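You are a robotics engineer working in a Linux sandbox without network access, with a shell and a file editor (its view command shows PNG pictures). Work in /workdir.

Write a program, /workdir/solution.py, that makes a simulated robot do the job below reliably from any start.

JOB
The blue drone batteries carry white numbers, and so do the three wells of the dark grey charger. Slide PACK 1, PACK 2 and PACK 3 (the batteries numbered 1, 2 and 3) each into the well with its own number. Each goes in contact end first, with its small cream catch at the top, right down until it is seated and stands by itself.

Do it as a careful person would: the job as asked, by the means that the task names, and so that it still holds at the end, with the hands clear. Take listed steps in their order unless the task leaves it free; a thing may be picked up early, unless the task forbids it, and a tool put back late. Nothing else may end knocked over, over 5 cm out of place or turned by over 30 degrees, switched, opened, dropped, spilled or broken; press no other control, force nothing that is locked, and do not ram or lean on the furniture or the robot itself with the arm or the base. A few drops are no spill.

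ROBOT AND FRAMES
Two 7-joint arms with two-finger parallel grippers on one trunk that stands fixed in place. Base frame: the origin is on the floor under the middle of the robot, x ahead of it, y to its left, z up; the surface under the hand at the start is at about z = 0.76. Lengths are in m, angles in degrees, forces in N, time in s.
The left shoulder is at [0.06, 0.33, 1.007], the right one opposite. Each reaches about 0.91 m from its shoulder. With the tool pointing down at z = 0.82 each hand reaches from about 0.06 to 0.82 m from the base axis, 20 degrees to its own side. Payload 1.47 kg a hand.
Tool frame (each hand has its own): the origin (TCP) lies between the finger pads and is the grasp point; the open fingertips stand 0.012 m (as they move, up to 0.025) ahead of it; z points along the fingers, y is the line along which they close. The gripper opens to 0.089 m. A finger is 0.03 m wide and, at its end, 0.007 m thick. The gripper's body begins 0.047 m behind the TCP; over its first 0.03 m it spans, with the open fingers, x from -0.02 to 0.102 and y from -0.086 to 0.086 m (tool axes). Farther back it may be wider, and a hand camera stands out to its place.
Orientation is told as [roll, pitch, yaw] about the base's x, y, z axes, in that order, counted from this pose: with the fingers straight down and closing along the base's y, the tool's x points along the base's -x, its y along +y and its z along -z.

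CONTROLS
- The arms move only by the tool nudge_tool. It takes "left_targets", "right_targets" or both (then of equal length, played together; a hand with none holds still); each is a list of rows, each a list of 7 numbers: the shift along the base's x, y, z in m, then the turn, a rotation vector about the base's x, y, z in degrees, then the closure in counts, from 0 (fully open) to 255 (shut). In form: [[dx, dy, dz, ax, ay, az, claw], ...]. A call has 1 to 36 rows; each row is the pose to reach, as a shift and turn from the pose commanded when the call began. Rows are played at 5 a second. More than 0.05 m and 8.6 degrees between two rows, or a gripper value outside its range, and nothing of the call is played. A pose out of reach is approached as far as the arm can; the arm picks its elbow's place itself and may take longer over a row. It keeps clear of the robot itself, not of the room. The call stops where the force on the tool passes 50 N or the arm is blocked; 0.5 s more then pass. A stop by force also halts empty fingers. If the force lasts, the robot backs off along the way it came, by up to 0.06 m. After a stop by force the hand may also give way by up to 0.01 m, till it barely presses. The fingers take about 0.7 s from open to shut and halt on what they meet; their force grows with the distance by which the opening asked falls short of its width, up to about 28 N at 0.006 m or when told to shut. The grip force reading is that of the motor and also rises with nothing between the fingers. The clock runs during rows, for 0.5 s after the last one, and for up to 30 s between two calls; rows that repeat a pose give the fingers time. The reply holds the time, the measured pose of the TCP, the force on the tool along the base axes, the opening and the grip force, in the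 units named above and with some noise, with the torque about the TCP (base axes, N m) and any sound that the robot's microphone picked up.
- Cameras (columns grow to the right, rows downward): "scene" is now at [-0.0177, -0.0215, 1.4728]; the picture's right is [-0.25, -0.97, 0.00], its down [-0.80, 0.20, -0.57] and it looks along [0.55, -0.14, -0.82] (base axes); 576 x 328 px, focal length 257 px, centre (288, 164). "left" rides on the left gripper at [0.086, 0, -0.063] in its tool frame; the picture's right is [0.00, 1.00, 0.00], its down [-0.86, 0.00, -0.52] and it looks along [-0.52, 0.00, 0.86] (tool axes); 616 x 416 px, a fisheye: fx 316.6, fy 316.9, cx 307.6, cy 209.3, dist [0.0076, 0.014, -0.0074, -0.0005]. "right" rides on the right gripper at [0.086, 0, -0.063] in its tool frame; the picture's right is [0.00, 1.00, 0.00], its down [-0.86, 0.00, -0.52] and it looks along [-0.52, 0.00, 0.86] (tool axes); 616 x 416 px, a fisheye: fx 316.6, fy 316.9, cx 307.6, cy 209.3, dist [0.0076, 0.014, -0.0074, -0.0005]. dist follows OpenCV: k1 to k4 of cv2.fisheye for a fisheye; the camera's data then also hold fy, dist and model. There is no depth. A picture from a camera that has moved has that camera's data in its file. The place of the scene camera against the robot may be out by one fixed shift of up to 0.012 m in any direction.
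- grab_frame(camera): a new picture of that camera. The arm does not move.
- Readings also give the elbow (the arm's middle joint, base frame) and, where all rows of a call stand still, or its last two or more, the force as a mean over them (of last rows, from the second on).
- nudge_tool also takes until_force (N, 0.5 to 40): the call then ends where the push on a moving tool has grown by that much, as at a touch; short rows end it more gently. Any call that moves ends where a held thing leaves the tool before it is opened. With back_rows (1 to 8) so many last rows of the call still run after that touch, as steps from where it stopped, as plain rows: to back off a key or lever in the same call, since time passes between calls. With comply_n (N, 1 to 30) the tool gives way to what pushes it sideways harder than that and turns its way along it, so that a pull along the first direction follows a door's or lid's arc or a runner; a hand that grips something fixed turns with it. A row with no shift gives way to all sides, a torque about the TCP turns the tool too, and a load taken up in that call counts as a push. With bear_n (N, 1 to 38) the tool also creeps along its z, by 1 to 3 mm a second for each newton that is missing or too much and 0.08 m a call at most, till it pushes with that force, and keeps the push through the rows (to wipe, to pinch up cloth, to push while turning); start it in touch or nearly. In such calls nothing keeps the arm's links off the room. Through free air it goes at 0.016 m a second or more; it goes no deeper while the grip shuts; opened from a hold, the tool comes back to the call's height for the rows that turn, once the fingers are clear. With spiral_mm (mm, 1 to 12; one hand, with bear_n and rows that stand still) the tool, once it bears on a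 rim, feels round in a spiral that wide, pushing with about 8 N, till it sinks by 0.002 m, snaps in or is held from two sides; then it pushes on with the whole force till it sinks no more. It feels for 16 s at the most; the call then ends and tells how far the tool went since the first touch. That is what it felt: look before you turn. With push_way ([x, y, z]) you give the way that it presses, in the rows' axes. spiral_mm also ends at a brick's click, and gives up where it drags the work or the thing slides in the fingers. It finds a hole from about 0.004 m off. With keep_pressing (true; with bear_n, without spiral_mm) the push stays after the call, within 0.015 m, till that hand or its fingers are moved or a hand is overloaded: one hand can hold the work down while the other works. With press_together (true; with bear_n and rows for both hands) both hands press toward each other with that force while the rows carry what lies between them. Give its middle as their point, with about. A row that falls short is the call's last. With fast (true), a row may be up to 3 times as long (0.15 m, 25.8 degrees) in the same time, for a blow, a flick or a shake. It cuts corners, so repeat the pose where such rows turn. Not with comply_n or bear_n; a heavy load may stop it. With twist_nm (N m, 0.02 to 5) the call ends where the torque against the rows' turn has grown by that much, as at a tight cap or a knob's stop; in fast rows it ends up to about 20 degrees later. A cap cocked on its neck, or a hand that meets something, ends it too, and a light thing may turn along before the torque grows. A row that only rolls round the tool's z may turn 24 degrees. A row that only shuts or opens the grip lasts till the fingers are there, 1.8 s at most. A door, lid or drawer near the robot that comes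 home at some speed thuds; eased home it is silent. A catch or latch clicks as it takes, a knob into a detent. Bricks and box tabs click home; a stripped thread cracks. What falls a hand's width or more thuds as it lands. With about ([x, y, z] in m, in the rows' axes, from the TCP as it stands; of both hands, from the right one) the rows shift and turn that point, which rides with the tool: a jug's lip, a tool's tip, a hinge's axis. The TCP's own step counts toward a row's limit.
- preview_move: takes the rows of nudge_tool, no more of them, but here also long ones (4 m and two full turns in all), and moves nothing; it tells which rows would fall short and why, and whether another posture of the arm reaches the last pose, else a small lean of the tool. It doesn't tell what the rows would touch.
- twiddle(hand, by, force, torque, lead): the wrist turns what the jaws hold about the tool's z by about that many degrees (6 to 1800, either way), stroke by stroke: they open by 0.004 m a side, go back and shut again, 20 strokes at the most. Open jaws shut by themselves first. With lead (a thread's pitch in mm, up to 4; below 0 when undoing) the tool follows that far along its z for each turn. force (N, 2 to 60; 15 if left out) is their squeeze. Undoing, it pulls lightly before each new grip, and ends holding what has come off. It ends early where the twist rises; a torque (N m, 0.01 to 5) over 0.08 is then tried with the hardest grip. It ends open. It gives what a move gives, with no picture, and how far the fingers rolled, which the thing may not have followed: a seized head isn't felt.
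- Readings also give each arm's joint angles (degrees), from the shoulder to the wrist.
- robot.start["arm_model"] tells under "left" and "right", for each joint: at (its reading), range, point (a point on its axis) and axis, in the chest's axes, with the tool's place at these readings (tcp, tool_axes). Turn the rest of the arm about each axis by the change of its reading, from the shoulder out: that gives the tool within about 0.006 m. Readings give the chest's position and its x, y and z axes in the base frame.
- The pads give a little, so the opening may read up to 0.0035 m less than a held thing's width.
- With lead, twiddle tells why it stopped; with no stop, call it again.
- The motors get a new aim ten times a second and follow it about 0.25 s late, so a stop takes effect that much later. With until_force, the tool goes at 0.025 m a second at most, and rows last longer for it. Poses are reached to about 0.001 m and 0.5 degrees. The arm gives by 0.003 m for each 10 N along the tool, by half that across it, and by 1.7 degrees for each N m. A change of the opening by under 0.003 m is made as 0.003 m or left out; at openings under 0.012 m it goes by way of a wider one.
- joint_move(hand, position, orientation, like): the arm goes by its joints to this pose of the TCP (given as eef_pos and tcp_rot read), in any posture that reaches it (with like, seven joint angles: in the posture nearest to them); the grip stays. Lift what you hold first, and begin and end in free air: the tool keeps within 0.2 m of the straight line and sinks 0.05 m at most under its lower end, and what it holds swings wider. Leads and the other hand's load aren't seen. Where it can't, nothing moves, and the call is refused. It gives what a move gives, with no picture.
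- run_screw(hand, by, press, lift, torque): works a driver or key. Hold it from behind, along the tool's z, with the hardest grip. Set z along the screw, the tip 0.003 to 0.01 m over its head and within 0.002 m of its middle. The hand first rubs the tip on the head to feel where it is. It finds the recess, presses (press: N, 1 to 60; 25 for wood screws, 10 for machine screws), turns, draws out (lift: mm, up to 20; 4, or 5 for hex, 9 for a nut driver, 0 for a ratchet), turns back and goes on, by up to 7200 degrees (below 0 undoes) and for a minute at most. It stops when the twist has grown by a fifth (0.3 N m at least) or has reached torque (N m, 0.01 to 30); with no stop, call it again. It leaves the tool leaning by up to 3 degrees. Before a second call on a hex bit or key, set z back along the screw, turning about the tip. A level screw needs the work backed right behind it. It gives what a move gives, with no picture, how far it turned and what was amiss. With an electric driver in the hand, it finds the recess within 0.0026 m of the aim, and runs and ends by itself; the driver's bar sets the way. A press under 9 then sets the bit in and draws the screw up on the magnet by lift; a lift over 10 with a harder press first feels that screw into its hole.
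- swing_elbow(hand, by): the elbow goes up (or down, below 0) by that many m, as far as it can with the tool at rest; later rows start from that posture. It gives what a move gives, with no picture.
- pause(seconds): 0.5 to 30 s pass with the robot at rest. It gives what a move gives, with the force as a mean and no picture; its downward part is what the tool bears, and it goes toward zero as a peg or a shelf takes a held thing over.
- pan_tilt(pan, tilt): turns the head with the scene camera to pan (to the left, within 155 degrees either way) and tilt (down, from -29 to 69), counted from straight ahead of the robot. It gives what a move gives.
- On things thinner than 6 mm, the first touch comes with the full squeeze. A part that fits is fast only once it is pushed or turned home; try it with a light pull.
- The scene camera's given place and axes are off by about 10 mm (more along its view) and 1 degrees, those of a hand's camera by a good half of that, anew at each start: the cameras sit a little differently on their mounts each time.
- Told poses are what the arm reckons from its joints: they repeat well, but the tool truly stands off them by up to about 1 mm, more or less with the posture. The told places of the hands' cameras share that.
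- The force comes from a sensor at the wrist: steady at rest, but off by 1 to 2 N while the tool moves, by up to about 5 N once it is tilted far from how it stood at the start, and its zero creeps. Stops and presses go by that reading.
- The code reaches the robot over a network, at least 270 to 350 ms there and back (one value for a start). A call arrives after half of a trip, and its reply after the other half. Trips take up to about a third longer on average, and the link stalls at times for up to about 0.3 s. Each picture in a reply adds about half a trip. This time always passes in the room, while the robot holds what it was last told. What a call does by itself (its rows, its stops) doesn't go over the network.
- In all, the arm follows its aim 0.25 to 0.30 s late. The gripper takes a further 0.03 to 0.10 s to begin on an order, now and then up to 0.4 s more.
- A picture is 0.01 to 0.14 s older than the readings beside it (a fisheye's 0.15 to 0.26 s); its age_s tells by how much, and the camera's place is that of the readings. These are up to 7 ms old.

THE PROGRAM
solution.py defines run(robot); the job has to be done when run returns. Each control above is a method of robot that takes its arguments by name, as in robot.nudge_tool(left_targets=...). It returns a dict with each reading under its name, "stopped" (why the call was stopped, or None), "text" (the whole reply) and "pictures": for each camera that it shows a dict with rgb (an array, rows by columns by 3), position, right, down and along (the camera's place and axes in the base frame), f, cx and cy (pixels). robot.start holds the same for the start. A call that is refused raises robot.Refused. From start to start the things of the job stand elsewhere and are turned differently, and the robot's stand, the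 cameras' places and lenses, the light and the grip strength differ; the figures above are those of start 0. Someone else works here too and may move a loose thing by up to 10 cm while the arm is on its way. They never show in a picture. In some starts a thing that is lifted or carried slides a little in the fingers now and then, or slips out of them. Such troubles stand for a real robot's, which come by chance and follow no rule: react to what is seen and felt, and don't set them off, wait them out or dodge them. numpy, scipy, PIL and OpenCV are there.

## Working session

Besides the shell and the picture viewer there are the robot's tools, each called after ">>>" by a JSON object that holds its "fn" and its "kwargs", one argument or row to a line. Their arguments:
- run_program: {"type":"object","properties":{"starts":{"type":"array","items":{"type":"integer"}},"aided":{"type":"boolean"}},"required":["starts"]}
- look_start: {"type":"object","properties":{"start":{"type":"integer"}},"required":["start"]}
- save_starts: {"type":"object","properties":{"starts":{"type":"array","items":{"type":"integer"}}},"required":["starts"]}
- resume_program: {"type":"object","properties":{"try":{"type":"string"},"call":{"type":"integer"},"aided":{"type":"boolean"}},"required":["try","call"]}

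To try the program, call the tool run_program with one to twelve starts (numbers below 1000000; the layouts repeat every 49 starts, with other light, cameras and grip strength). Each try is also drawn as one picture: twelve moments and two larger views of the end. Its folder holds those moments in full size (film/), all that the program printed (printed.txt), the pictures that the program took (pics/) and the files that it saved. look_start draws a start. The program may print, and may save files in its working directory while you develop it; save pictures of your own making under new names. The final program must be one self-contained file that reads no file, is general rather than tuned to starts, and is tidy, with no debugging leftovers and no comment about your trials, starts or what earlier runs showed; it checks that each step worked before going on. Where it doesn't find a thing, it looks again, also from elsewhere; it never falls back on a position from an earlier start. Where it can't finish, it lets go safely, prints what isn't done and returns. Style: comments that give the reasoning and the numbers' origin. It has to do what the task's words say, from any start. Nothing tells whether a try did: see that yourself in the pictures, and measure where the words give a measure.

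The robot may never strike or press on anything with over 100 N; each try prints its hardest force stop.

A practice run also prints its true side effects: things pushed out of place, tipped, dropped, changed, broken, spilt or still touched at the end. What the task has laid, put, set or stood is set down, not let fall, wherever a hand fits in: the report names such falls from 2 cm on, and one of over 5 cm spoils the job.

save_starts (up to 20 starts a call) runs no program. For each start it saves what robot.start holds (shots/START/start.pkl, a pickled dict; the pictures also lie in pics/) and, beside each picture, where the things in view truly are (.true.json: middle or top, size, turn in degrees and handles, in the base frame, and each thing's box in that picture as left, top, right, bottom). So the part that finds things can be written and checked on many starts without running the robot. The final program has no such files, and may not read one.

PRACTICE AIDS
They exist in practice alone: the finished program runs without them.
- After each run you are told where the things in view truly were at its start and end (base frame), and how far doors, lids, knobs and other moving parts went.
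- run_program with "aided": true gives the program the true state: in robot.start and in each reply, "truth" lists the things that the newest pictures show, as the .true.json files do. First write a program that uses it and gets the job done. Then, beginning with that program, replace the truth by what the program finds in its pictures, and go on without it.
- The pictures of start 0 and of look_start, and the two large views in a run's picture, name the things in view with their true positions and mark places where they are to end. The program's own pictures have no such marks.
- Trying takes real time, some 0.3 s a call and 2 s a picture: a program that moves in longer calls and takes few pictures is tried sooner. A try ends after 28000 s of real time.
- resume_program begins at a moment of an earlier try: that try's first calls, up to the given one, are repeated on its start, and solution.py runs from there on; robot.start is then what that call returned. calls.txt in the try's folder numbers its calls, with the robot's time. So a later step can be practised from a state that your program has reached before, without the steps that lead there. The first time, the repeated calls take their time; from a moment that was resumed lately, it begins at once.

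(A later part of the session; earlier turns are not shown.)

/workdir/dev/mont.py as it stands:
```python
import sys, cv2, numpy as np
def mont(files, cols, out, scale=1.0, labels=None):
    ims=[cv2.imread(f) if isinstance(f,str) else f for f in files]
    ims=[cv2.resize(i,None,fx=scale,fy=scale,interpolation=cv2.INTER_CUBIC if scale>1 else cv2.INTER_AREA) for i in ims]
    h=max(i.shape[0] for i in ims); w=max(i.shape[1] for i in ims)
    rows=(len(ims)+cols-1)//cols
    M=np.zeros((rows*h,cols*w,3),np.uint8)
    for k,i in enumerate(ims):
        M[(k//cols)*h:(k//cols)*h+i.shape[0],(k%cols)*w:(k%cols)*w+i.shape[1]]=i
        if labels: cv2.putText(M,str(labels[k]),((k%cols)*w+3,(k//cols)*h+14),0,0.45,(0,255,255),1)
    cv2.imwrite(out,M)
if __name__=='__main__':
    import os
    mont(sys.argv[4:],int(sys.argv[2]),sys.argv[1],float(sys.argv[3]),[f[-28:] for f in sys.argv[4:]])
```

View /workdir/v/a.png

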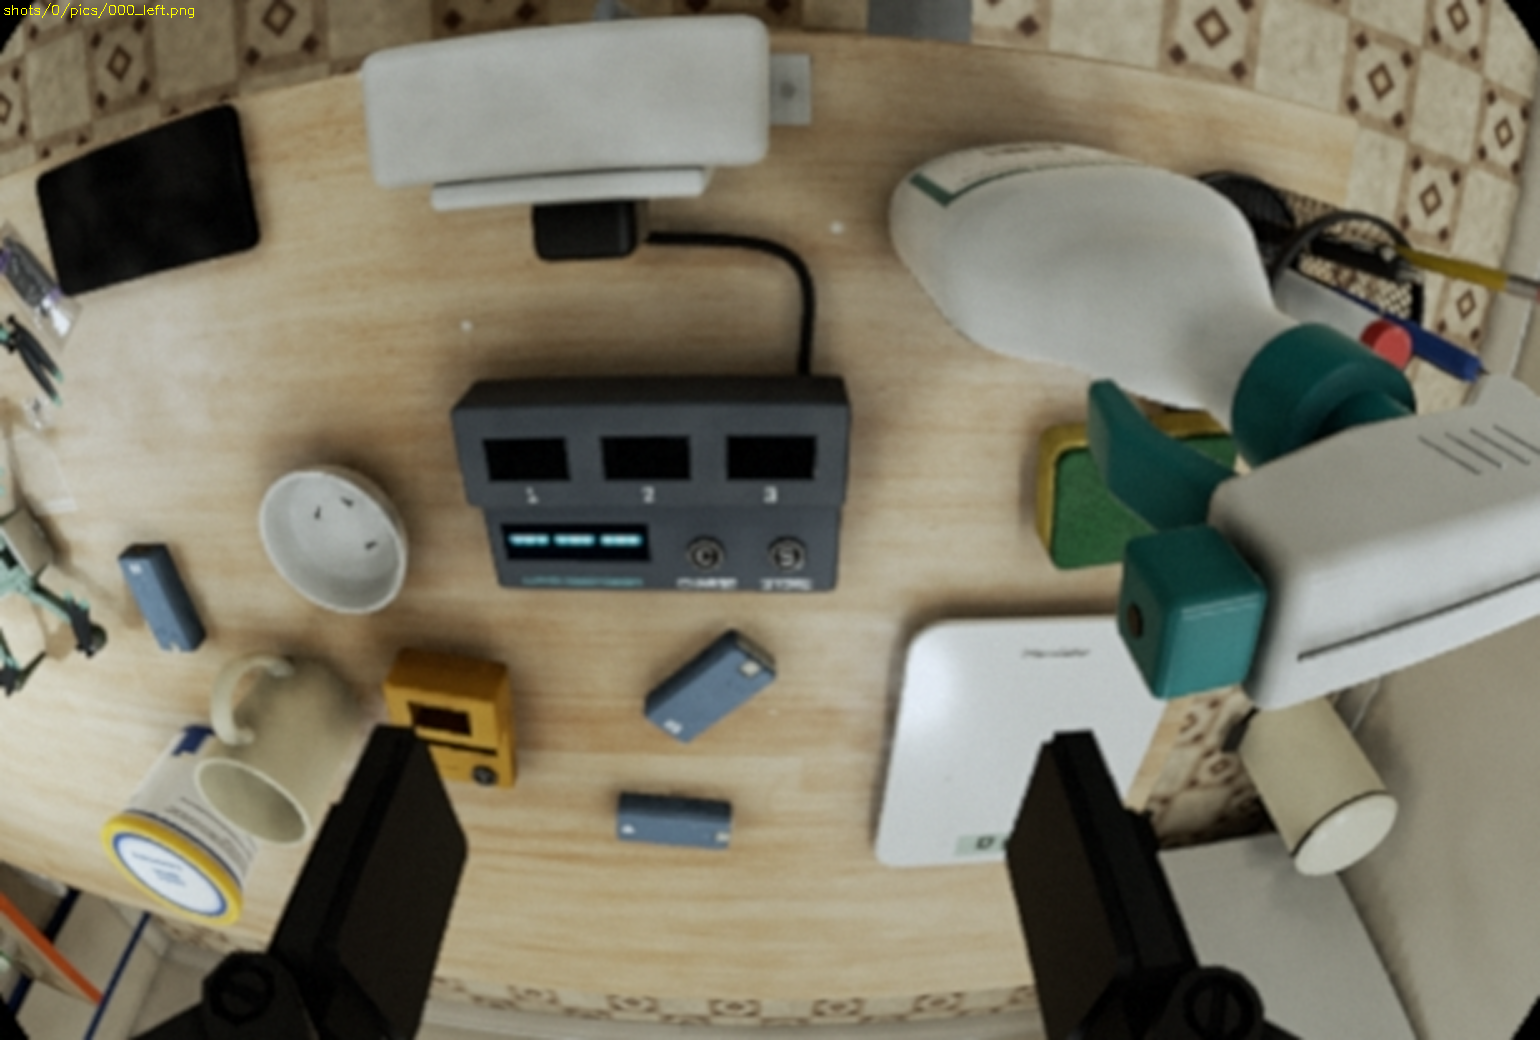

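View /workdir/v/b.png

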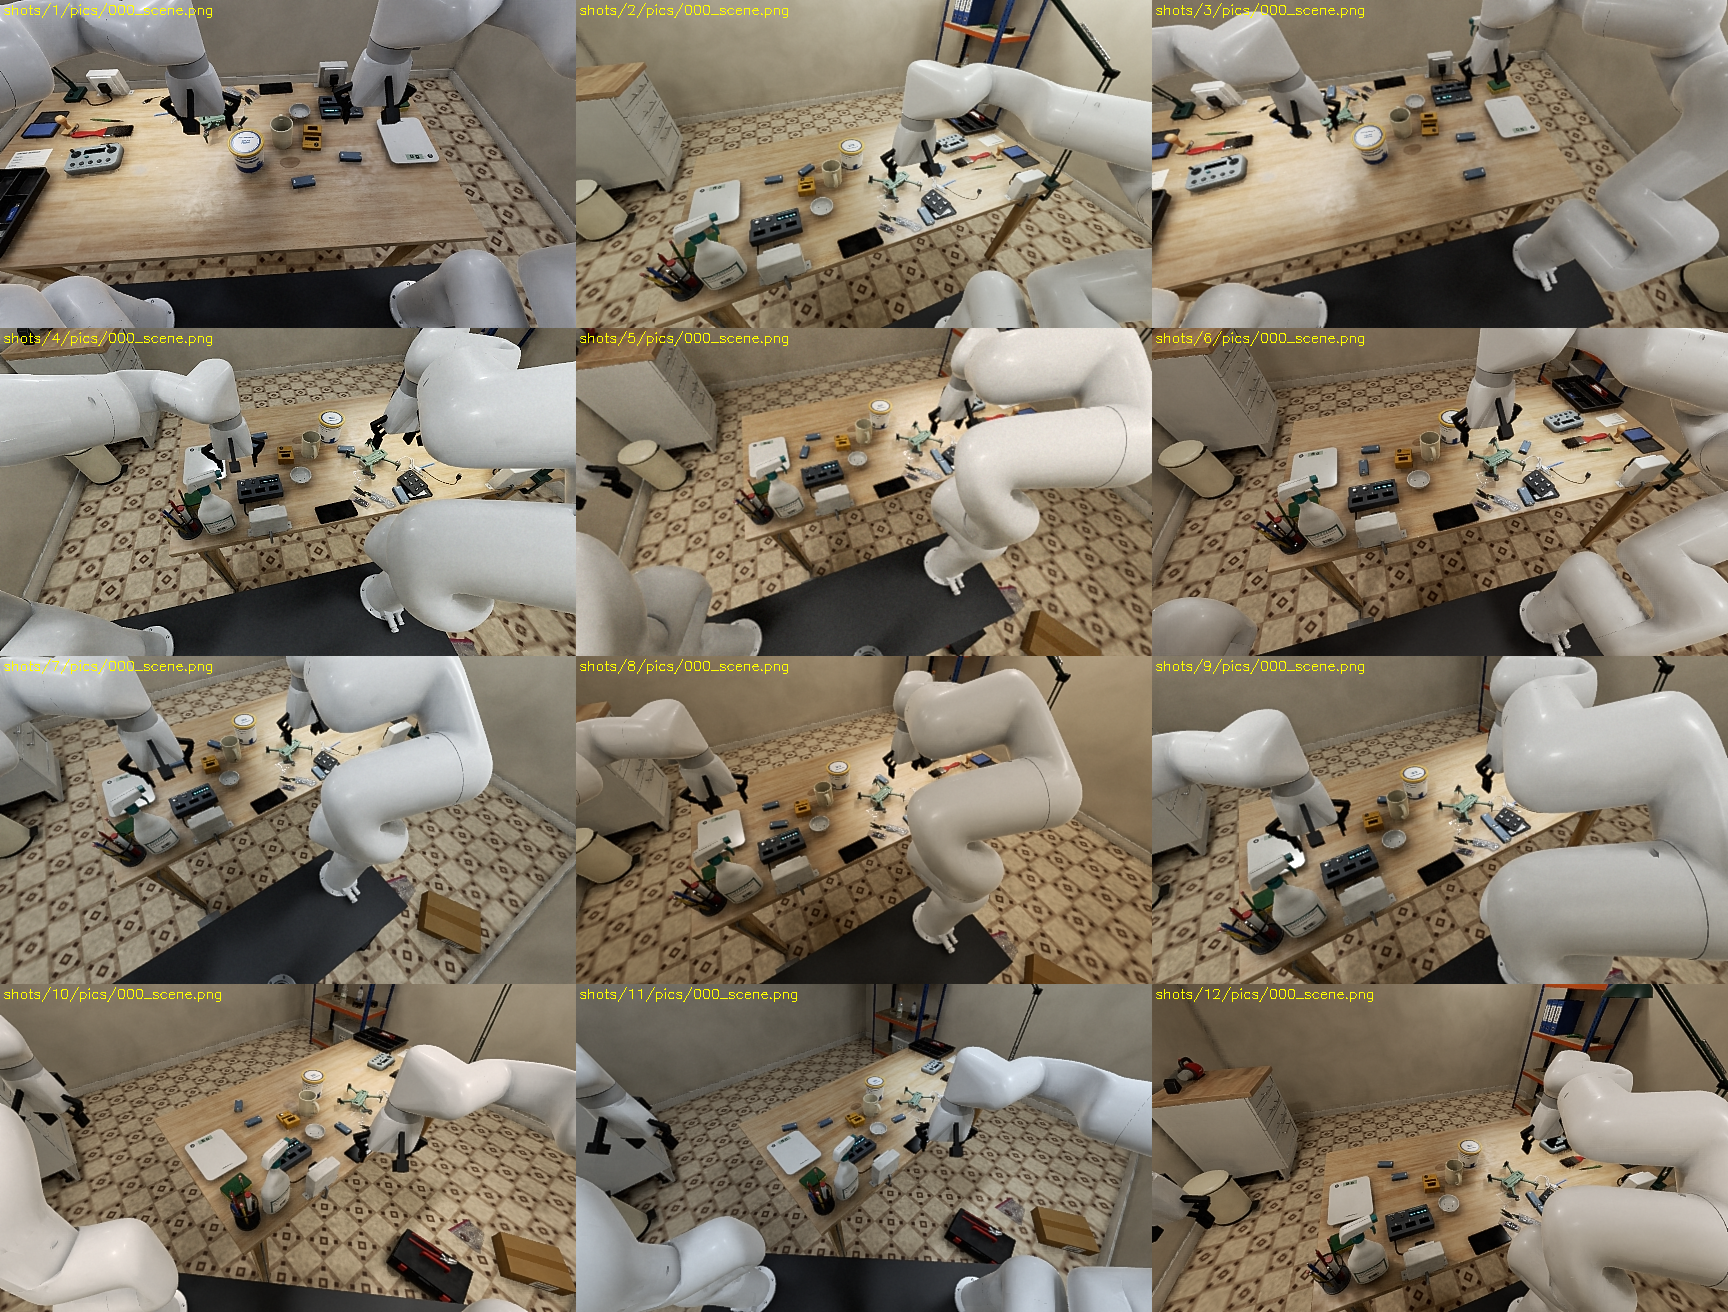

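>>> {"fn": "save_starts", "kwargs": {
  "starts": [40,41,42,43,44,45,46,47,48]
}}

```text
shots/40: start.pkl, pics/000_scene.true.json, pics/000_right.true.json, pics/000_left.true.json
shots/41: start.pkl, pics/000_scene.true.json, pics/000_right.true.json, pics/000_left.true.json
shots/42: start.pkl, pics/000_scene.true.json, pics/000_right.true.json, pics/000_left.true.json
shots/43: start.pkl, pics/000_scene.true.json, pics/000_right.true.json, pics/000_left.true.json
shots/44: start.pkl, pics/000_scene.true.json, pics/000_right.true.json, pics/000_left.true.json
shots/45: start.pkl, pics/000_scene.true.json, pics/000_right.true.json, pics/000_left.true.json
shots/46: start.pkl, pics/000_scene.true.json, pics/000_right.true.json, pics/000_left.true.json
shots/47: start.pkl, pics/000_scene.true.json, pics/000_right.true.json, pics/000_left.true.json
shots/48: start.pkl, pics/000_scene.true.json, pics/000_right.true.json, pics/000_left.true.json
```

>>> {"fn": "look_start", "kwargs": {
  "start": 1
}}

```text
time: 0.0
left_eef_pos: [0.4362, 0.1551, 1.0444]
left_tcp_rot: [0.0, 0.0, 0.0]
left_wrist_force: [0.0, 0.0, 0.0]
left_torque: [0.0, 0.0, 0.0]
left_width: 0.0887
left_finger_force: 0.0
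left_joint angles: [40.1, -12.9, -13.6, 117.4, -3.1, 75.2, -152.4]
left_elbow: [0.0559, 0.3491, 1.3039]
right_eef_pos: [0.4118, -0.2113, 1.0736]
right_tcp_rot: [0.0, 0.0, 0.0]
right_wrist_force: [0.0, 0.0, 0.0]
right_torque: [0.0, 0.0, 0.0]
right_width: 0.0887
right_finger_force: 0.0
right_joint angles: [79.1, -33.2, -45.1, 119.1, -22.9, 86.1, -139.2]
right_elbow: [0.072, -0.464, 1.272]
chest position: [0.0, 0.0001, 1.0071]
chest axes: [[1.0, -0.0002, 0.0], [0.0002, 1.0, 0.0], [0.0, 0.0, 1.0]]
head pan, tilt: [-3.9, 53.3]
pictures: runs/004_start1/pics/000_scene.png, runs/004_start1/pics/000_right.png, runs/004_start1/pics/000_left.png
```

```bash
cd /workdir; python3 - <<'E'
import json,pickle
for s in range(49):
    T={}
    for c in ['scene','left','right']:
        for t in json.load(open(f'shots/{s}/pics/000_{c}.true.json'))['things']:
            T[(t['name'],tuple(t.get('centre',t.get('top'))))]=t
    w=[(n[:1],c[:2],t['yaw']) for (n,c),t in T.items() if 'well' in n]
    b=[(c[0],c[1],int(t['yaw'])) for (n,c),t in T.items() if n=='drone battery']
    print(s,[x[1:] for x in w if x[0]=='m'],b)
E
```

```text
0 [((0.54, 0.07), 90.0)] [(0.696, 0.089, 135), (0.424, -0.456, 178), (0.646, -0.264, 2)]
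1 [((0.81, -0.27), -90.0)] [(0.436, -0.084, -83), (0.926, 0.256, -2), (0.848, 0.258, -6), (0.53, -0.26, -96)]
2 [((0.54, 0.07), 90.0)] [(0.836, -0.084, -59), (0.424, -0.456, 178), (0.624, -0.658, -53)]
3 [((0.81, -0.27), -90.0)] [(0.361, -0.239, 91), (0.926, 0.256, -2), (0.703, 0.371, -119), (0.53, -0.26, -96)]
4 [((0.49, -0.03), 90.0)] [(0.831, -0.071, 92), (0.374, -0.556, 178), (0.659, -0.443, 74)]
5 [((0.54, -0.03), 90.0)] [(0.728, 0.018, -23), (0.424, -0.556, 178), (0.502, -0.558, 174)]
6 [((0.54, 0.07), 90.0)] [(0.718, 0.095, 180), (0.424, -0.456, 178), (0.666, -0.577, -43)]
7 [((0.59, -0.03), 90.0)] [(0.901, -0.24, -147), (0.474, -0.556, 178), (0.766, -0.579, 151)]
8 [((0.54, 0.02), 90.0)] [(0.685, 0.004, -108), (0.424, -0.506, 178), (0.733, -0.552, -171)]
9 [((0.54, -0.03), 90.0)] [(0.828, -0.26, -127), (0.424, -0.556, 178), (0.502, -0.558, 174)]
10 [((0.58, 0.042), 135.0)] [(0.886, 0.325, -169), (0.87, -0.412, -137), (0.782, -0.164, 45)]
11 [((0.58, 0.042), 135.0)] [(0.745, 0.409, 113), (0.87, -0.412, -137), (0.835, -0.151, 124)]
12 [((0.44, -0.08), 90.0)] [(0.825, -0.039, 72), (0.324, -0.606, 178), (0.402, -0.608, 174)]
13 [((0.49, 0.07), 90.0)] [(0.878, 0.208, 147), (0.374, -0.456, 178), (0.63, -0.554, 103)]
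14 [((0.54, -0.03), 90.0)] [(0.695, 0.031, -62), (0.424, -0.556, 178), (0.502, -0.558, 174)]
15 [((0.54, 0.02), 90.0)] [(0.775, 0.108, 1), (0.424, -0.506, 178), (0.659, -0.329, -46)]
16 [((0.54, 0.07), 90.0)] [(0.699, 0.085, -124), (0.424, -0.456, 178), (0.502, -0.458, 174)]
17 [((0.81, -0.27), -90.0)] [(0.449, -0.172, 157), (0.926, 0.256, -2), (0.681, 0.355, -89), (0.53, -0.26, -96)]
18 [((0.54, 0.02), 90.0)] [(0.873, -0.19, 22), (0.424, -0.506, 178), (0.636, -0.319, 79)]
19 [((0.81, -0.27), -90.0)] [(0.425, -0.172, -135), (0.926, 0.256, -2), (0.667, 0.404, 64), (0.53, -0.26, -96)]
20 [((0.39, -0.03), 90.0)] [(0.785, -0.154, -139), (0.274, -0.556, 178), (0.352, -0.558, 174)]
21 [((0.58, 0.042), 135.0)] [(0.833, 0.338, -139), (0.87, -0.412, -137), (0.846, -0.168, -110)]
22 [((0.58, 0.113), 135.0)] [(0.907, 0.388, 60), (0.87, -0.341, -137), (0.788, -0.126, 143)]
23 [((0.49, 0.07), 90.0)] [(0.872, 0.195, 33), (0.374, -0.456, 178), (0.452, -0.458, 174)]
24 [((0.39, -0.03), 90.0)] [(0.786, 0.04, 137), (0.274, -0.556, 178), (0.352, -0.558, 174)]
25 [((0.59, 0.02), 90.0)] [(0.79, 0.101, -19), (0.474, -0.506, 178), (0.552, -0.507, 174)]
26 [((0.54, 0.02), 90.0)] [(0.697, 0.044, -145), (0.424, -0.506, 178), (0.502, -0.508, 174)]
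27 [((0.54, -0.03), 90.0)] [(0.86, -0.178, 107), (0.424, -0.556, 178), (0.718, -0.501, -168)]
28 [((0.39, -0.03), 90.0)] [(0.82, -0.084, 166), (0.274, -0.556, 178), (0.551, -0.648, 100)]
29 [((0.39, -0.03), 90.0)] [(0.791, -0.067, 149), (0.274, -0.556, 178), (0.487, -0.682, -98)]
30 [((0.39, -0.13), 90.0)] [(0.772, -0.166, 102), (0.274, -0.656, 178), (0.352, -0.658, 174)]
31 [((0.58, 0.113), 135.0)] [(0.824, 0.384, -83), (0.87, -0.341, -137), (0.926, -0.287, -141)]
32 [((0.39, -0.03), 90.0)] [(0.778, -0.114, -49), (0.242, -0.794, -95), (0.374, -0.52, 78)]
33 [((0.81, -0.27), -90.0)] [(0.441, -0.184, 58), (0.926, 0.256, -2), (0.848, 0.258, -6), (0.53, -0.26, -96)]
34 [((0.58, 0.113), 135.0)] [(0.84, 0.412, -107), (0.87, -0.341, -137), (0.926, -0.287, -141)]
35 [((0.54, 0.02), 90.0)] [(0.669, 0.054, -70), (0.424, -0.506, 178), (0.725, -0.413, -83)]
36 [((0.58, 0.113), 135.0)] [(0.795, 0.395, -62), (0.87, -0.341, -137), (0.926, -0.287, -141)]
37 [((0.49, 0.02), 90.0)] [(0.667, 0.086, -119), (0.374, -0.506, 178), (0.452, -0.508, 174)]
38 [((0.39, -0.03), 90.0)] [(0.826, -0.054, 116), (0.274, -0.556, 178), (0.473, -0.758, -51)]
39 [((0.81, -0.07), -90.0)] [(0.407, -0.137, 119), (0.765, 0.295, 176), (0.612, 0.425, -5), (0.53, -0.06, -96)]
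40 [((0.81, -0.27), -90.0)] [(0.368, -0.236, 3), (0.926, 0.256, -2), (0.848, 0.258, -6), (0.53, -0.26, -96)]
41 [((0.54, 0.07), 90.0)] [(0.74, 0.129, -19), (0.424, -0.456, 178), (0.502, -0.458, 174)]
42 [((0.39, -0.03), 90.0)] [(0.779, -0.116, -121), (0.274, -0.556, 178), (0.352, -0.558, 174)]
43 [((0.54, 0.07), 90.0)] [(0.689, 0.147, -166), (0.424, -0.456, 178), (0.502, -0.458, 174)]
44 [((0.54, 0.02), 90.0)] [(0.824, -0.207, 82), (0.424, -0.506, 178), (0.502, -0.508, 174)]
45 [((0.49, -0.03), 90.0)] [(0.627, 0.007, -96), (0.374, -0.556, 178), (0.625, -0.404, 77)]
46 [((0.54, 0.02), 90.0)] [(0.658, 0.035, -88), (0.424, -0.506, 178), (0.696, -0.658, -132)]
47 [((0.39, -0.03), 90.0)] [(0.751, -0.047, -82), (0.274, -0.556, 178), (0.566, -0.612, 119)]
48 [((0.39, -0.03), 90.0)] [(0.768, -0.181, 34), (0.274, -0.556, 178), (0.491, -0.752, 141)]
```

View /workdir/runs/004_start1/pics/000_scene.png

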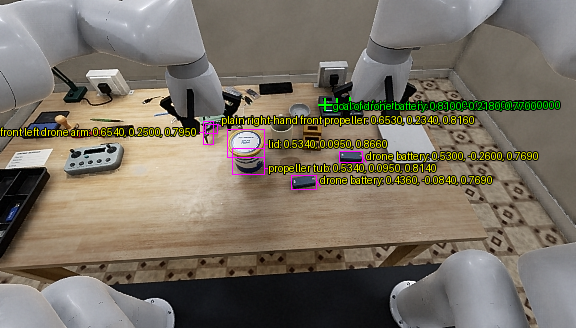

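```bash
cd /workdir; grep -h -o '{"name": "battery catch"[^}]*}' shots/{1,5}/pics/*.true.json | head -3; cat > solution.py <<'E'
import numpy as np, time, pickle
from scipy.spatial.transform import Rotation as Ro
R0=np.diag([-1.,1,-1])
def run(robot):
    st=dict(robot.start)
    def jm(hand,p,rpy):
        t=time.time()
        try:
            r=robot.joint_move(hand=hand,position=list(p),orientation=list(rpy))
        except robot.Refused as e:
            print('refused',e); return
        print('JM',time.time()-t,r['text'],list(r['pictures']))
    def grab(c):
        t=time.time(); r=robot.grab_frame(camera=c); print('GRAB',time.time()-t,r['text'],list(r.keys()))
    t=time.time()
    r=robot.nudge_tool(left_targets=[[0.03,-0.02,0,0,0,0,0],[0.06,-0.04,0,0,0,0,0]])
    print('NUDGE',time.time()-t,r['text'],list(r['pictures']))
    print(robot.preview_move(left_targets=[[0.5,-0.02,0,0,0,0,0]])['text'])
    jm('left',[0.57,0.07,0.9],[0,0,0]); grab('left')
    jm('left',[0.57,0.07,0.86],[0,0,0]); grab('left')
    jm('left',[0.60,0.07,0.88],[0,25,0]); grab('left')
    jm('left',[0.70,0.089,0.86],[0,0,0]); grab('left')
    jm('left',[0.70,0.089,0.82],[0,0,-45]); grab('left')
    jm('left',[0.70,0.089,0.82],[0,0,45]); grab('left')
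    jm('left',[0.70,0.089,0.95],[0,0,0]);
    jm('right',[0.44,-0.456,0.85],[0,0,0]); grab('right')
    jm('right',[0.646,-0.264,0.95],[0,0,0]);
    jm('right',[0.66,-0.264,0.85],[0,0,0]); grab('right')
    jm('right',[0.6,-0.3,1.05],[0,0,0]);
    for p,t in [(-60,20),(-20,10),(-90,30),(0,45)]:
        print(robot.pan_tilt(pan=p,tilt=t)['pictures'].keys()); grab('scene')
E
```

```text
{"name": "battery catch", "centre": [0.44, -0.116, 0.778], "handles": [[0.44, -0.117, 0.779]], "moves": "slides", "axis": [0.0, 0.0, -1.0], "now": -0.0, "shut_open": [0.0, 0.002], "box": [93, 130, 100, 137]}
{"name": "battery catch", "centre": [0.44, -0.116, 0.778], "handles": [[0.44, -0.117, 0.779]], "moves": "slides", "axis": [0.0, 0.0, -1.0], "now": -0.0, "shut_open": [0.0, 0.002]}
{"name": "battery catch", "centre": [0.44, -0.116, 0.778], "handles": [[0.44, -0.117, 0.779]], "moves": "slides", "axis": [0.0, 0.0, -1.0], "now": -0.0, "shut_open": [0.0, 0.002]}
```

>>> {"fn": "run_program", "kwargs": {
  "starts": [0]
}}

```text
start 0: the program ran to its end; ended at 45 s after 29 calls; force stops 0; side effects: none; picture: runs/005_start0/film.png
truly, at the start (base frame, m): drone battery middle [0.696, 0.089, 0.769], turned 135.0 degrees; right charger well top [0.54, 0.122, 0.77], turned 90.0 degrees; drone battery middle [0.424, -0.456, 0.769], turned 178.0 degrees; middle charger well top [0.54, 0.07, 0.77], turned 90.0 degrees; drone battery middle [0.646, -0.264, 0.769], turned 2.0 degrees; left charger well top [0.54, 0.018, 0.77], turned 90.0 degrees; spray bottle trigger middle [0.446, 0.184, 0.985], turned to -0.0 degrees (shut 0.0, open 20.0); spray bottle middle [0.44, 0.22, 0.895], turned 100.0 degrees; battery charger plug middle [0.427, 0.06, 0.818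], turned 90.0 degrees; battery charger cord middle [0.471, 0.106, 0.766]; pencil middle [0.477, 0.314, 0.849], turned 151.0 degrees; battery charger middle [0.568, 0.07, 0.779], turned 90.0 degrees; STORE button middle [0.597, 0.13, 0.784], slid to -0.0 (shut 0.0, open 0.002); CHARGE button middle [0.597, 0.092, 0.784], slid to -0.0 (shut 0.0, open 0.002); pen middle [0.425, 0.316, 0.835], turned 28.0 degrees; marker pen middle [0.447, 0.313, 0.831], turned -163.0 degrees
truly, at the end (base frame, m): drone battery middle [0.678, 0.084, 0.769], turned 99.0 degrees; right charger well top [0.54, 0.122, 0.77], turned 90.0 degrees; drone battery middle [0.424, -0.456, 0.769], turned 178.0 degrees; middle charger well top [0.54, 0.07, 0.77], turned 90.0 degrees; drone battery middle [0.646, -0.264, 0.769], turned 2.0 degrees; left charger well top [0.54, 0.018, 0.77], turned 90.0 degrees; battery catch middle [0.673, 0.116, 0.778], slid to -0.0 (shut 0.0, open 0.002); CHARGE button middle [0.597, 0.092, 0.784], slid to -0.0 (shut 0.0, open 0.002); STORE button middle [0.597, 0.13, 0.784], slid to -0.0 (shut 0.0, open 0.002); drone battery middle [0.82, 0.06, 0.769], turned 84.0 degrees; battery charger middle [0.568, 0.07, 0.779], turned 90.0 degrees; TEST button middle [0.767, -0.055, 0.782], slid to -0.0 (shut 0.0, open 0.002); battery tester middle [0.73, -0.066, 0.779], turned 82.0 degrees; dotted left-hand rear propeller middle [0.652, -0.324, 0.802], turned to -0.0 degrees (shut 0.0, open 360.0); dotted left-hand rear propeller middle [0.652, -0.324, 0.8], turned to -0.0 degrees (shut 0.0, open 360.0); plain right-hand rear propeller middle [0.527, -0.363, 0.802], turned to 0.0 degrees (shut 0.0, open 360.0)
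truly, parts that move: spray bottle trigger turns from 0 (shut) to 20 (open) degrees: -0 at the start, -0 to -0 on the way, -0 at the end; STORE button slides from 0 (shut) to 2 (open) mm: -0 at the start, -0 to -0 on the way, -0 at the end; CHARGE button slides from 0 (shut) to 2 (open) mm: -0 at the start, -0 to -0 on the way, -0 at the end; TEST button slides from 0 (shut) to 2 (open) mm: -0 at the start, -0 to -0 on the way, -0 at the end; battery catch slides from 0 (shut) to 2 (open) mm: -0 at the start, -0 to -0 on the way, -0 at the end; dotted left-hand rear propeller turns from 0 (shut) to 360 (open) degrees: -0 at the start, -0 to -0 on the way, -0 at the end; dotted left-hand rear propeller turns from 0 (shut) to 360 (open) degrees: -0 at the start, -0 to -0 on the way, -0 at the end; rear left drone motor turns from 0 (shut) to 360 (open) degrees: -0 at the start, -0 to -0 on the way, -0 at the end
0.1]
left_torque: [-0.05, -0.02, -0.01]
left_width: 0.0888
left_finger_force: 0.1
left_joint angles: [5.5, 54.3, 37.6, 44.9, -29.8, 87.4, -148.9]
left_elbow: [0.3181, 0.2728, 1.1439]
right_eef_pos: [0.6458, -0.2648, 0.9496]
right_tcp_rot: [-0.2, 0.2, 0.1]
right_wrist_force: [-0.2, -0.3, 0.0]
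right_torque: [0.03, -0.02, 0.01]
right_width: 0.0888
right_finger_force: 0.1
right_joint angles: [138.2, -45.8, -108.5, 85.2, -43.7, 80.6, -148.4]
right_elbow: [0.259, -0.4409, 1.199]
chest position: [0.0, 0.0, 1.0071]
chest axes: [[1.0, 0.0, 0.0], [0.0, 1.0, 0.0], [0.0, 0.0, 1.0]]
head pan, tilt: [-14.3, 55.4] []
JM 2.1226203441619873 time: 31.9
left_eef_pos: [0.7, 0.0887, 0.9502]
left_tcp_rot: [0.0, -0.2, 0.1]
left_wrist_force: [0.1, 0.5, 0.1]
left_torque: [-0.07, 0.0, -0.01]
left_width: 0.0888
left_finger_force: 0.0
left_joint angles: [5.6, 54.4, 37.5, 44.8, -29.8, 87.4, -148.9]
left_elbow: [0.3181, 0.2728, 1.1439]
right_eef_pos: [0.6602, -0.2651, 0.8498]
right_tcp_rot: [0.1, 0.2, -0.1]
right_wrist_force: [0.4, 0.5, -0.1]
right_torque: [-0.08, 0.03, 0.01]
right_width: 0.0888
right_finger_force: 0.1
right_joint angles: [140.6, -54.4, -114.2, 88.5, -51.3, 71.6, -145.3]
right_elbow: [0.2839, -0.4519, 1.1599]
chest position: [0.0001, 0.0, 1.0071]
chest axes: [[1.0, 0.0, -0.0001], [0.0, 1.0, 0.0], [0.0001, 0.0, 1.0]]
head pan, tilt: [-14.3, 55.4] []
GRAB 1.9501445293426514 taken ['stopped', 'text', 'taken', 'pictures']
JM 3.133718967437744 time: 34.5
left_eef_pos: [0.7, 0.0887, 0.9501]
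left_tcp_rot: [0.0, -0.2, 0.1]
left_wrist_force: [0.1, 0.5, 0.0]
left_torque: [-0.07, 0.01, 0.0]
left_width: 0.0888
left_finger_force: 0.1
left_joint angles: [5.6, 54.4, 37.5, 44.8, -29.8, 87.4, -148.9]
left_elbow: [0.3181, 0.2728, 1.1439]
right_eef_pos: [0.6001, -0.2995, 1.0502]
right_tcp_rot: [0.1, -0.2, -0.1]
right_wrist_force: [0.0, 0.0, 0.0]
right_torque: [0.0, 0.0, 0.0]
right_width: 0.0888
right_finger_force: 0.0
right_joint angles: [124.2, -38.4, -94.7, 85.9, -38.3, 90.1, -151.9]
right_elbow: [0.2081, -0.4541, 1.2342]
chest position: [0.0, 0.0, 1.0071]
chest axes: [[1.0, 0.0, 0.0], [0.0, 1.0, 0.0], [0.0, 0.0, 1.0]]
head pan, tilt: [-14.3, 55.4] []
dict_keys([])
GRAB 1.3560447692871094 taken ['stopped', 'text', 'taken', 'pictures']
dict_keys([])
GRAB 1.0263042449951172 taken ['stopped', 'text', 'taken', 'pictures']
dict_keys([])
GRAB 0.9797828197479248 taken ['stopped', 'text', 'taken', 'pictures']
dict_keys([])
GRAB 1.1537671089172363 taken ['stopped', 'text', 'taken', 'pictures']
```

```bash
cd /workdir; ls runs/005_start0 runs/005_start0/pics | tr '\n' ' '; cat runs/005_start0/calls.txt | cut -c1-150; grep -v -E "^(left_|right_|chest|head)" runs/005_start0/printed.txt | cut -c1-600 | head -20; python3 dev/mont.py v/a.png 3 1 $(ls runs/005_start0/pics/*left.png | tail -6) $(ls runs/005_start0/pics/*right.png | tail -2); python3 dev/mont.py v/b.png 2 1.2 $(ls runs/005_start0/pics/*scene.png | tail -4)
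```

```text
runs/005_start0: calls.txt film film.png pics printed.txt solution.py  runs/005_start0/pics: 000_left.json 000_left.png 000_right.json 000_right.png 000_scene.json 000_scene.png 004_left.json 004_left.png 006_left.json 006_left.png 009_left.json 009_left.png 011_left.json 011_left.png 014_left.json 014_left.png 017_left.json 017_left.png 020_right.json 020_right.png 024_right.json 024_right.png 028_scene.json 028_scene.png 030_scene.json 030_scene.png 032_scene.json 032_scene.png 034_scene.json 034_scene.png 1 1.1 s nudge_tool
2 1.4 s preview_move
3 2.8 s joint_move
4 3.1 s grab_frame
5 4.4 s joint_move
6 4.7 s grab_frame
7 7.0 s joint_move
8 7.3 s grab_frame
9 9.2 s joint_move
10 9.5 s grab_frame
11 16.4 s joint_move
12 16.7 s grab_frame
13 22.8 s joint_move
14 23.1 s grab_frame
15 25.2 s joint_move
16 27.1 s joint_move
17 27.4 s grab_frame
18 30.7 s joint_move
19 31.9 s joint_move
20 32.2 s grab_frame
21 34.5 s joint_move
22 36.4 s pan_tilt
23 36.7 s grab_frame
24 38.6 s pan_tilt
25 38.9 s grab_frame
26 41.1 s pan_tilt
27 41.5 s grab_frame
28 44.0 s pan_tilt
29 44.3 s grab_frame
NUDGE 1.7390251159667969 time: 1.1
left joints allow a turn about the tool's z of: [20.0, -330.0]
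left hand would fall short: row 1 (row 1: the arm is stretched; short by 0.373 m and 0.0 degrees; no clear posture reaches the last pose from here)
JM 1.8482511043548584 time: 2.8
GRAB 2.6400203704833984 taken ['stopped', 'text', 'taken', 'pictures']
JM 1.741330623626709 time: 4.4
GRAB 2.0048835277557373 taken ['stopped', 'text', 'taken', 'pictures']
JM 3.1832969188690186 time: 7.0
GRAB 2.4719455242156982 taken ['stopped', 'text', 'taken', 'pictures']
JM 2.2135303020477295 time: 9.2
GRAB 1.8699674606323242 taken ['stopped', 'text', 'taken', 'pictures']
JM 9.441471338272095 time: 16.4
GRAB 2.3156511783599854 taken ['stopped', 'text', 'taken', 'pictures']
JM 8.353991270065308 time: 22.8
GRAB 2.009279251098633 taken ['stopped', 'text', 'taken', 'pictures']
JM 2.7692854404449463 time: 25.2
JM 3.039283037185669 time: 27.1
GRAB 1.9008018970489502 taken ['stopped', 'text', 'taken', 'pictures']
JM 4.936057806015015 time: 30.7
JM 2.1226203441619873 time: 31.9
```

View /workdir/v/a.png

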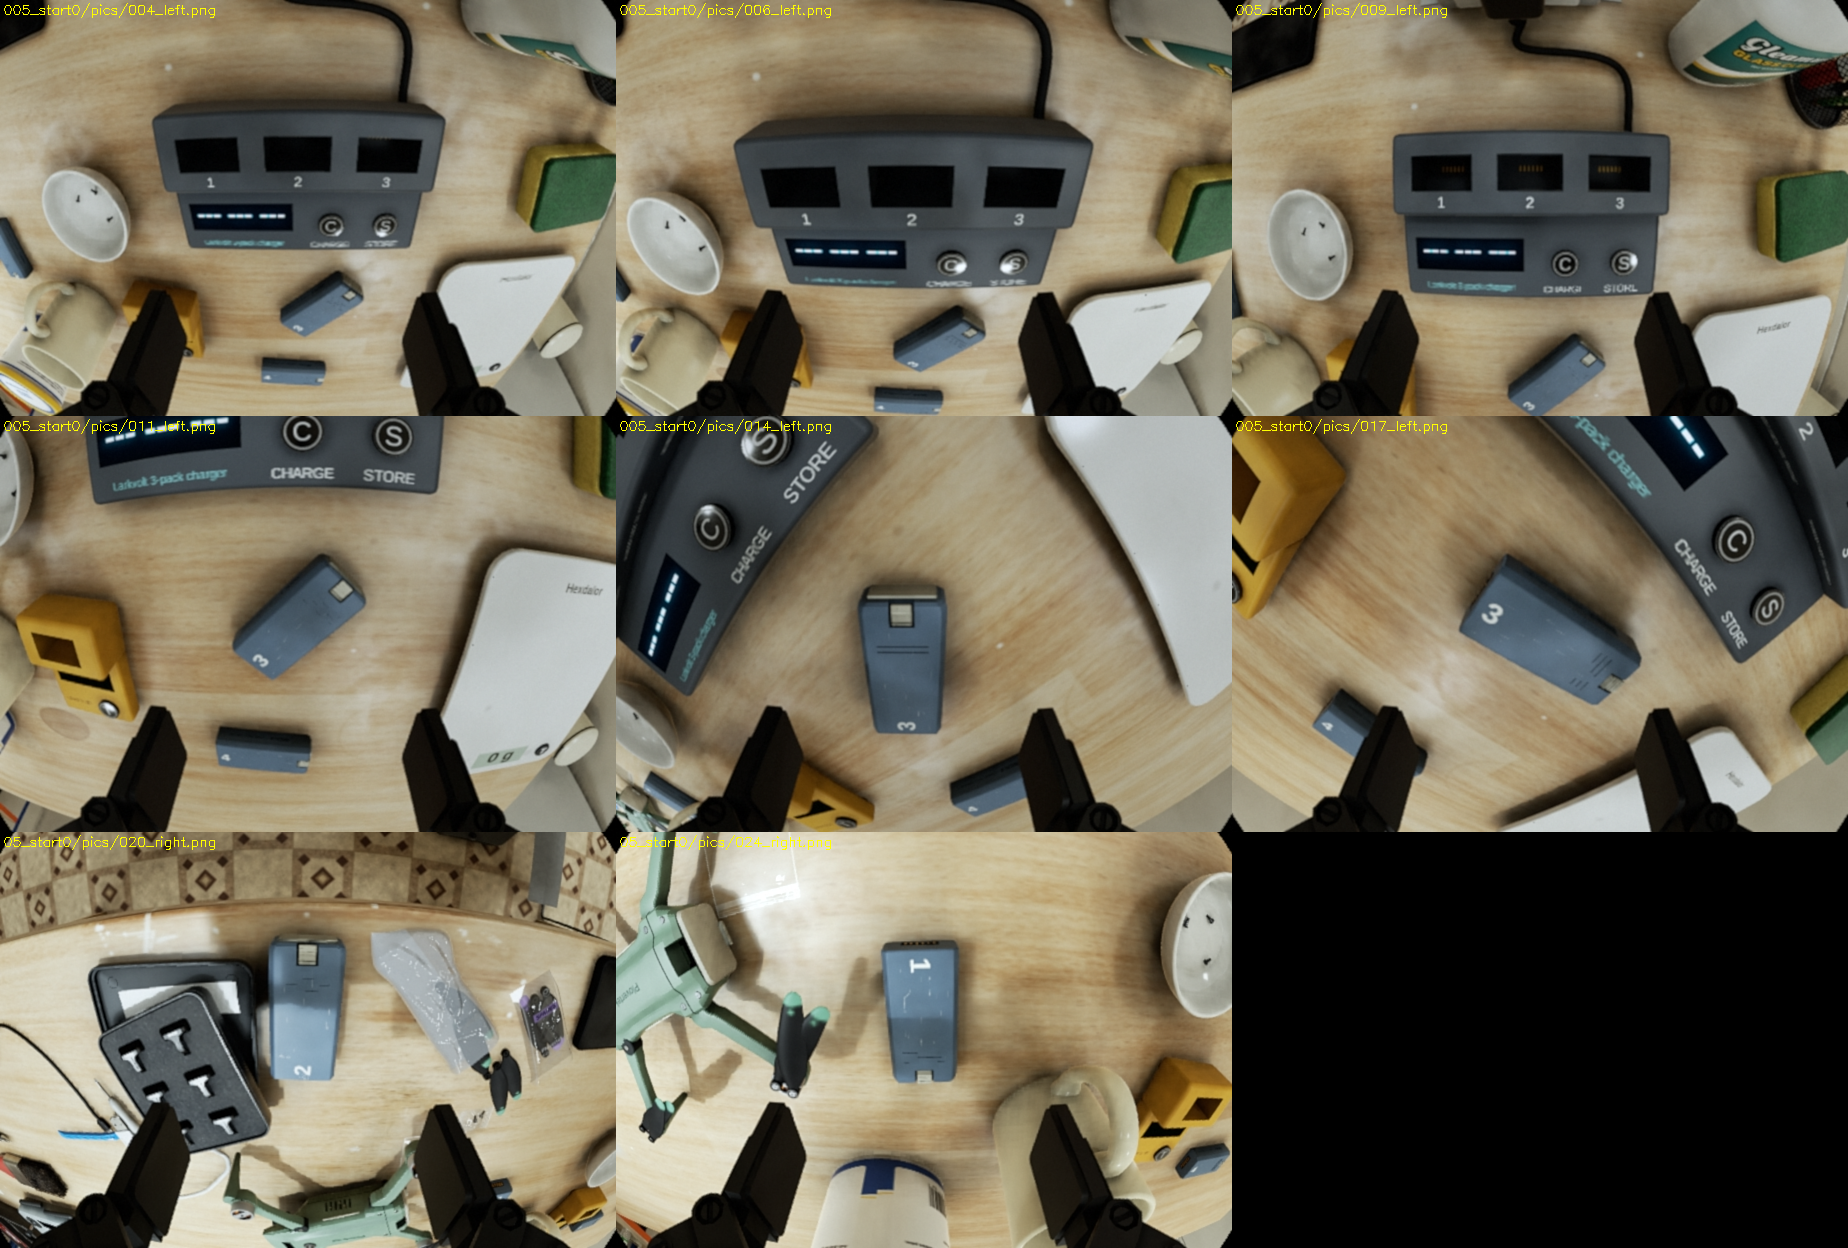

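View /workdir/v/b.png

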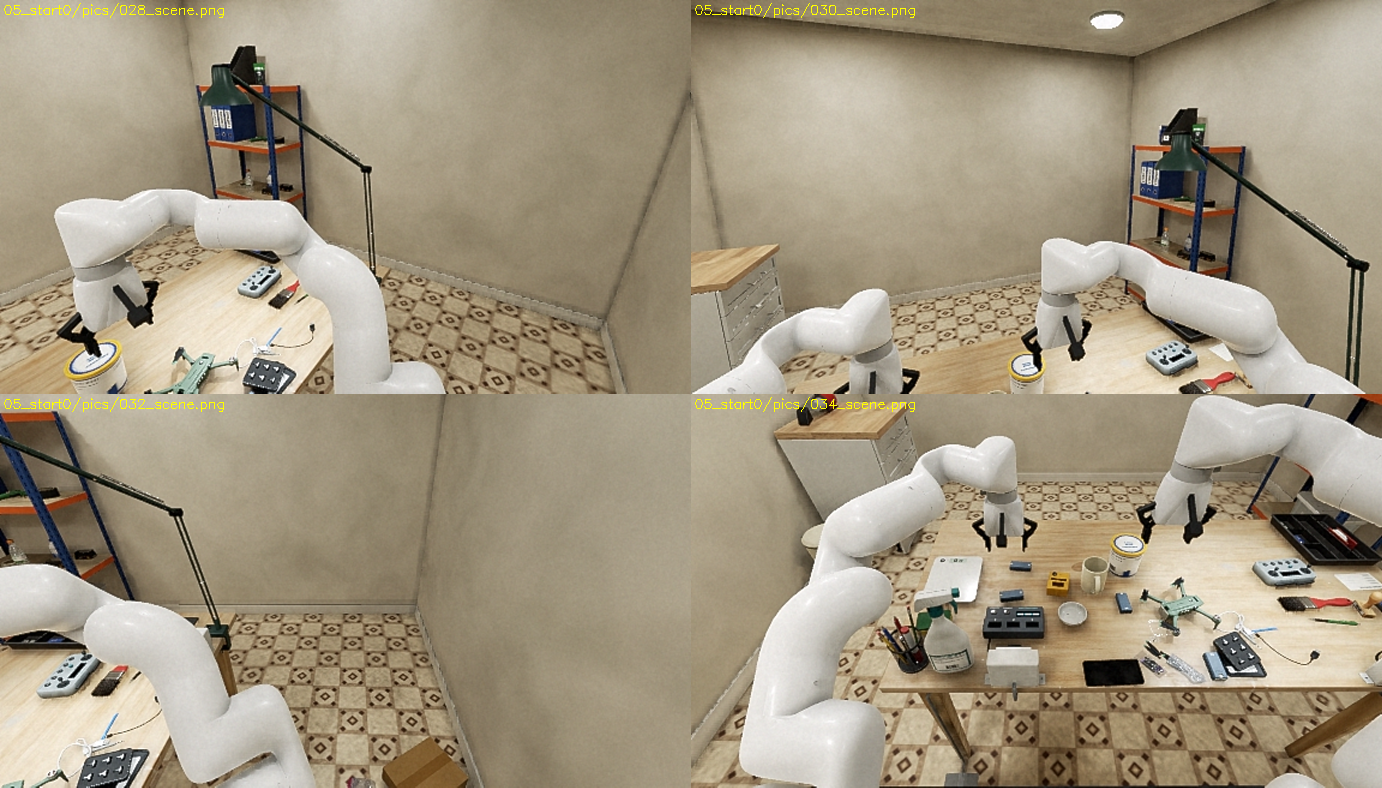

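```bash
cd /workdir; python3 - <<'E'
import pickle,numpy as np
from scipy.spatial.transform import Rotation as Ro
np.set_printoptions(precision=4,suppress=True,linewidth=150)
for s,h in [(0,'left'),(0,'right'),(5,'right')]:
    d=pickle.load(open(f'shots/{s}/start.pkl','rb'))
    m=d['arm_model'][h]
    P=np.array(m['point']);A=np.array(m['axis']);q=np.radians(m['at']);t=np.array(m['tcp']);T=np.array(m['tool_axes'])
    for i in range(6,-1,-1):
        R=Ro.from_rotvec(-q[i]*A[i]/np.linalg.norm(A[i])).as_matrix()
        for j in range(i+1,7):
            P[j]=R@(P[j]-P[i])+P[i];A[j]=R@A[j]
        t=R@(t-P[i])+P[i];T=T@R.T
    print(h);print(np.c_[P,A]);print(t,T.ravel())
for s in range(0,49,4):
    d=pickle.load(open(f'shots/{s}/start.pkl','rb'))
    print(s,[(c[0],p['f'],p['cx'],p['cy']) for c,p in d['pictures'].items()],d['pictures']['left']['dist'],d['chest position'],d['left_width'])
E
python3 - <<'E'
import sys; sys.path.insert(0,'/workdir/dev')
from mont import *
mont([cv2.imread(f'/workdir/shots/{s}/pics/000_right.png') for s in [5,14,16,20,24,41]],3,'/workdir/v/a.png',1,[5,14,16,20,24,41])
E
```

```text
left
[[ 0.06    0.33    0.      0.      0.     -1.    ]
 [ 0.06    0.33    0.     -0.      1.      0.    ]
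 [ 0.06    0.33    0.293   0.     -0.0001 -1.    ]
 [ 0.1125  0.33    0.293  -0.0001  1.     -0.    ]
 [ 0.035   0.33    0.6355  0.0001 -0.     -1.    ]
 [ 0.035   0.33    0.6355 -0.0002  1.     -0.0001]
 [-0.041   0.33    0.7325  0.0001 -0.     -1.    ]]
[-0.041   0.33    0.8823] [-1.     -0.0001 -0.0001  0.0001 -1.      0.     -0.0001  0.      1.    ]
right
[[ 0.06   -0.33    0.      0.      0.      1.    ]
 [ 0.06   -0.33    0.      0.      1.      0.    ]
 [ 0.06   -0.33    0.293   0.      0.      1.    ]
 [ 0.1125 -0.33    0.293  -0.      1.     -0.    ]
 [ 0.035  -0.33    0.6355  0.      0.0001  1.0001]
 [ 0.035  -0.33    0.6355 -0.      1.     -0.    ]
 [-0.041  -0.33    0.7325  0.0002  0.0001  1.    ]]
[-0.0409 -0.3301  0.8823] [-1.      0.      0.0002 -0.     -1.      0.0001  0.0002  0.0001  1.    ]
right
[[ 0.06   -0.33    0.      0.      0.      1.    ]
 [ 0.06   -0.33    0.      0.0001  1.      0.    ]
 [ 0.0599 -0.33    0.293   0.     -0.      1.    ]
 [ 0.1125 -0.33    0.293   0.0002  1.      0.    ]
 [ 0.035  -0.33    0.6355  0.     -0.      1.    ]
 [ 0.035  -0.33    0.6355  0.0001  1.      0.    ]
 [-0.041  -0.33    0.7325  0.0001  0.      1.    ]]
[-0.041  -0.33    0.8823] [-1.      0.0002  0.0001 -0.0002 -1.      0.      0.0001  0.      1.    ]
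0 [('s', 256.6, 288.0, 164.0), ('r', 316.6, 307.6, 209.3), ('l', 316.6, 307.6, 209.3)] [ 0.0076  0.014  -0.0074 -0.0005] [0.0, 0.0, 1.0071] 0.0888
4 [('s', 222.3, 288.0, 164.0), ('r', 316.6, 307.6, 209.3), ('l', 316.6, 307.6, 209.3)] [ 0.0076  0.014  -0.0074 -0.0005] [0.0001, -0.0001, 1.0071] 0.0888
8 [('s', 212.8, 288.0, 164.0), ('r', 316.6, 307.6, 209.3), ('l', 316.6, 307.6, 209.3)] [ 0.0076  0.014  -0.0074 -0.0005] [0.0001, 0.0, 1.0069] 0.0888
12 [('s', 211.7, 288.0, 164.0), ('r', 316.6, 307.6, 209.3), ('l', 316.6, 307.6, 209.3)] [ 0.0076  0.014  -0.0074 -0.0005] [-0.0, 0.0, 1.0069] 0.0888
16 [('s', 234.3, 288.0, 164.0), ('r', 316.6, 307.6, 209.3), ('l', 316.6, 307.6, 209.3)] [ 0.0076  0.014  -0.0074 -0.0005] [0.0001, 0.0, 1.0071] 0.0887
20 [('s', 251.8, 288.0, 164.0), ('r', 316.6, 307.6, 209.3), ('l', 316.6, 307.6, 209.3)] [ 0.0076  0.014  -0.0074 -0.0005] [0.0001, 0.0001, 1.007] 0.0887
24 [('s', 204.6, 288.0, 164.0), ('r', 316.6, 307.6, 209.3), ('l', 316.6, 307.6, 209.3)] [ 0.0076  0.014  -0.0074 -0.0005] [-0.0001, -0.0001, 1.0071] 0.089
28 [('s', 239.9, 288.0, 164.0), ('r', 316.6, 307.6, 209.3), ('l', 316.6, 307.6, 209.3)] [ 0.0076  0.014  -0.0074 -0.0005] [-0.0, -0.0001, 1.007] 0.0888
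32 [('s', 270.5, 288.0, 164.0), ('r', 316.6, 307.6, 209.3), ('l', 316.6, 307.6, 209.3)] [ 0.0076  0.014  -0.0074 -0.0005] [0.0, 0.0, 1.007] 0.0887
36 [('s', 270.5, 288.0, 164.0), ('r', 316.6, 307.6, 209.3), ('l', 316.6, 307.6, 209.3)] [ 0.0076  0.014  -0.0074 -0.0005] [-0.0001, 0.0, 1.0072] 0.0889
40 [('s', 220.9, 288.0, 164.0), ('r', 316.6, 307.6, 209.3), ('l', 316.6, 307.6, 209.3)] [ 0.0076  0.014  -0.0074 -0.0005] [-0.0, -0.0002, 1.0069] 0.0887
44 [('s', 208.7, 288.0, 164.0), ('r', 316.6, 307.6, 209.3), ('l', 316.6, 307.6, 209.3)] [ 0.0076  0.014  -0.0074 -0.0005] [-0.0001, 0.0, 1.0071] 0.0887
48 [('s', 258.8, 288.0, 164.0), ('r', 316.6, 307.6, 209.3), ('l', 316.6, 307.6, 209.3)] [ 0.0076  0.014  -0.0074 -0.0005] [-0.0001, -0.0001, 1.0073] 0.0887
```

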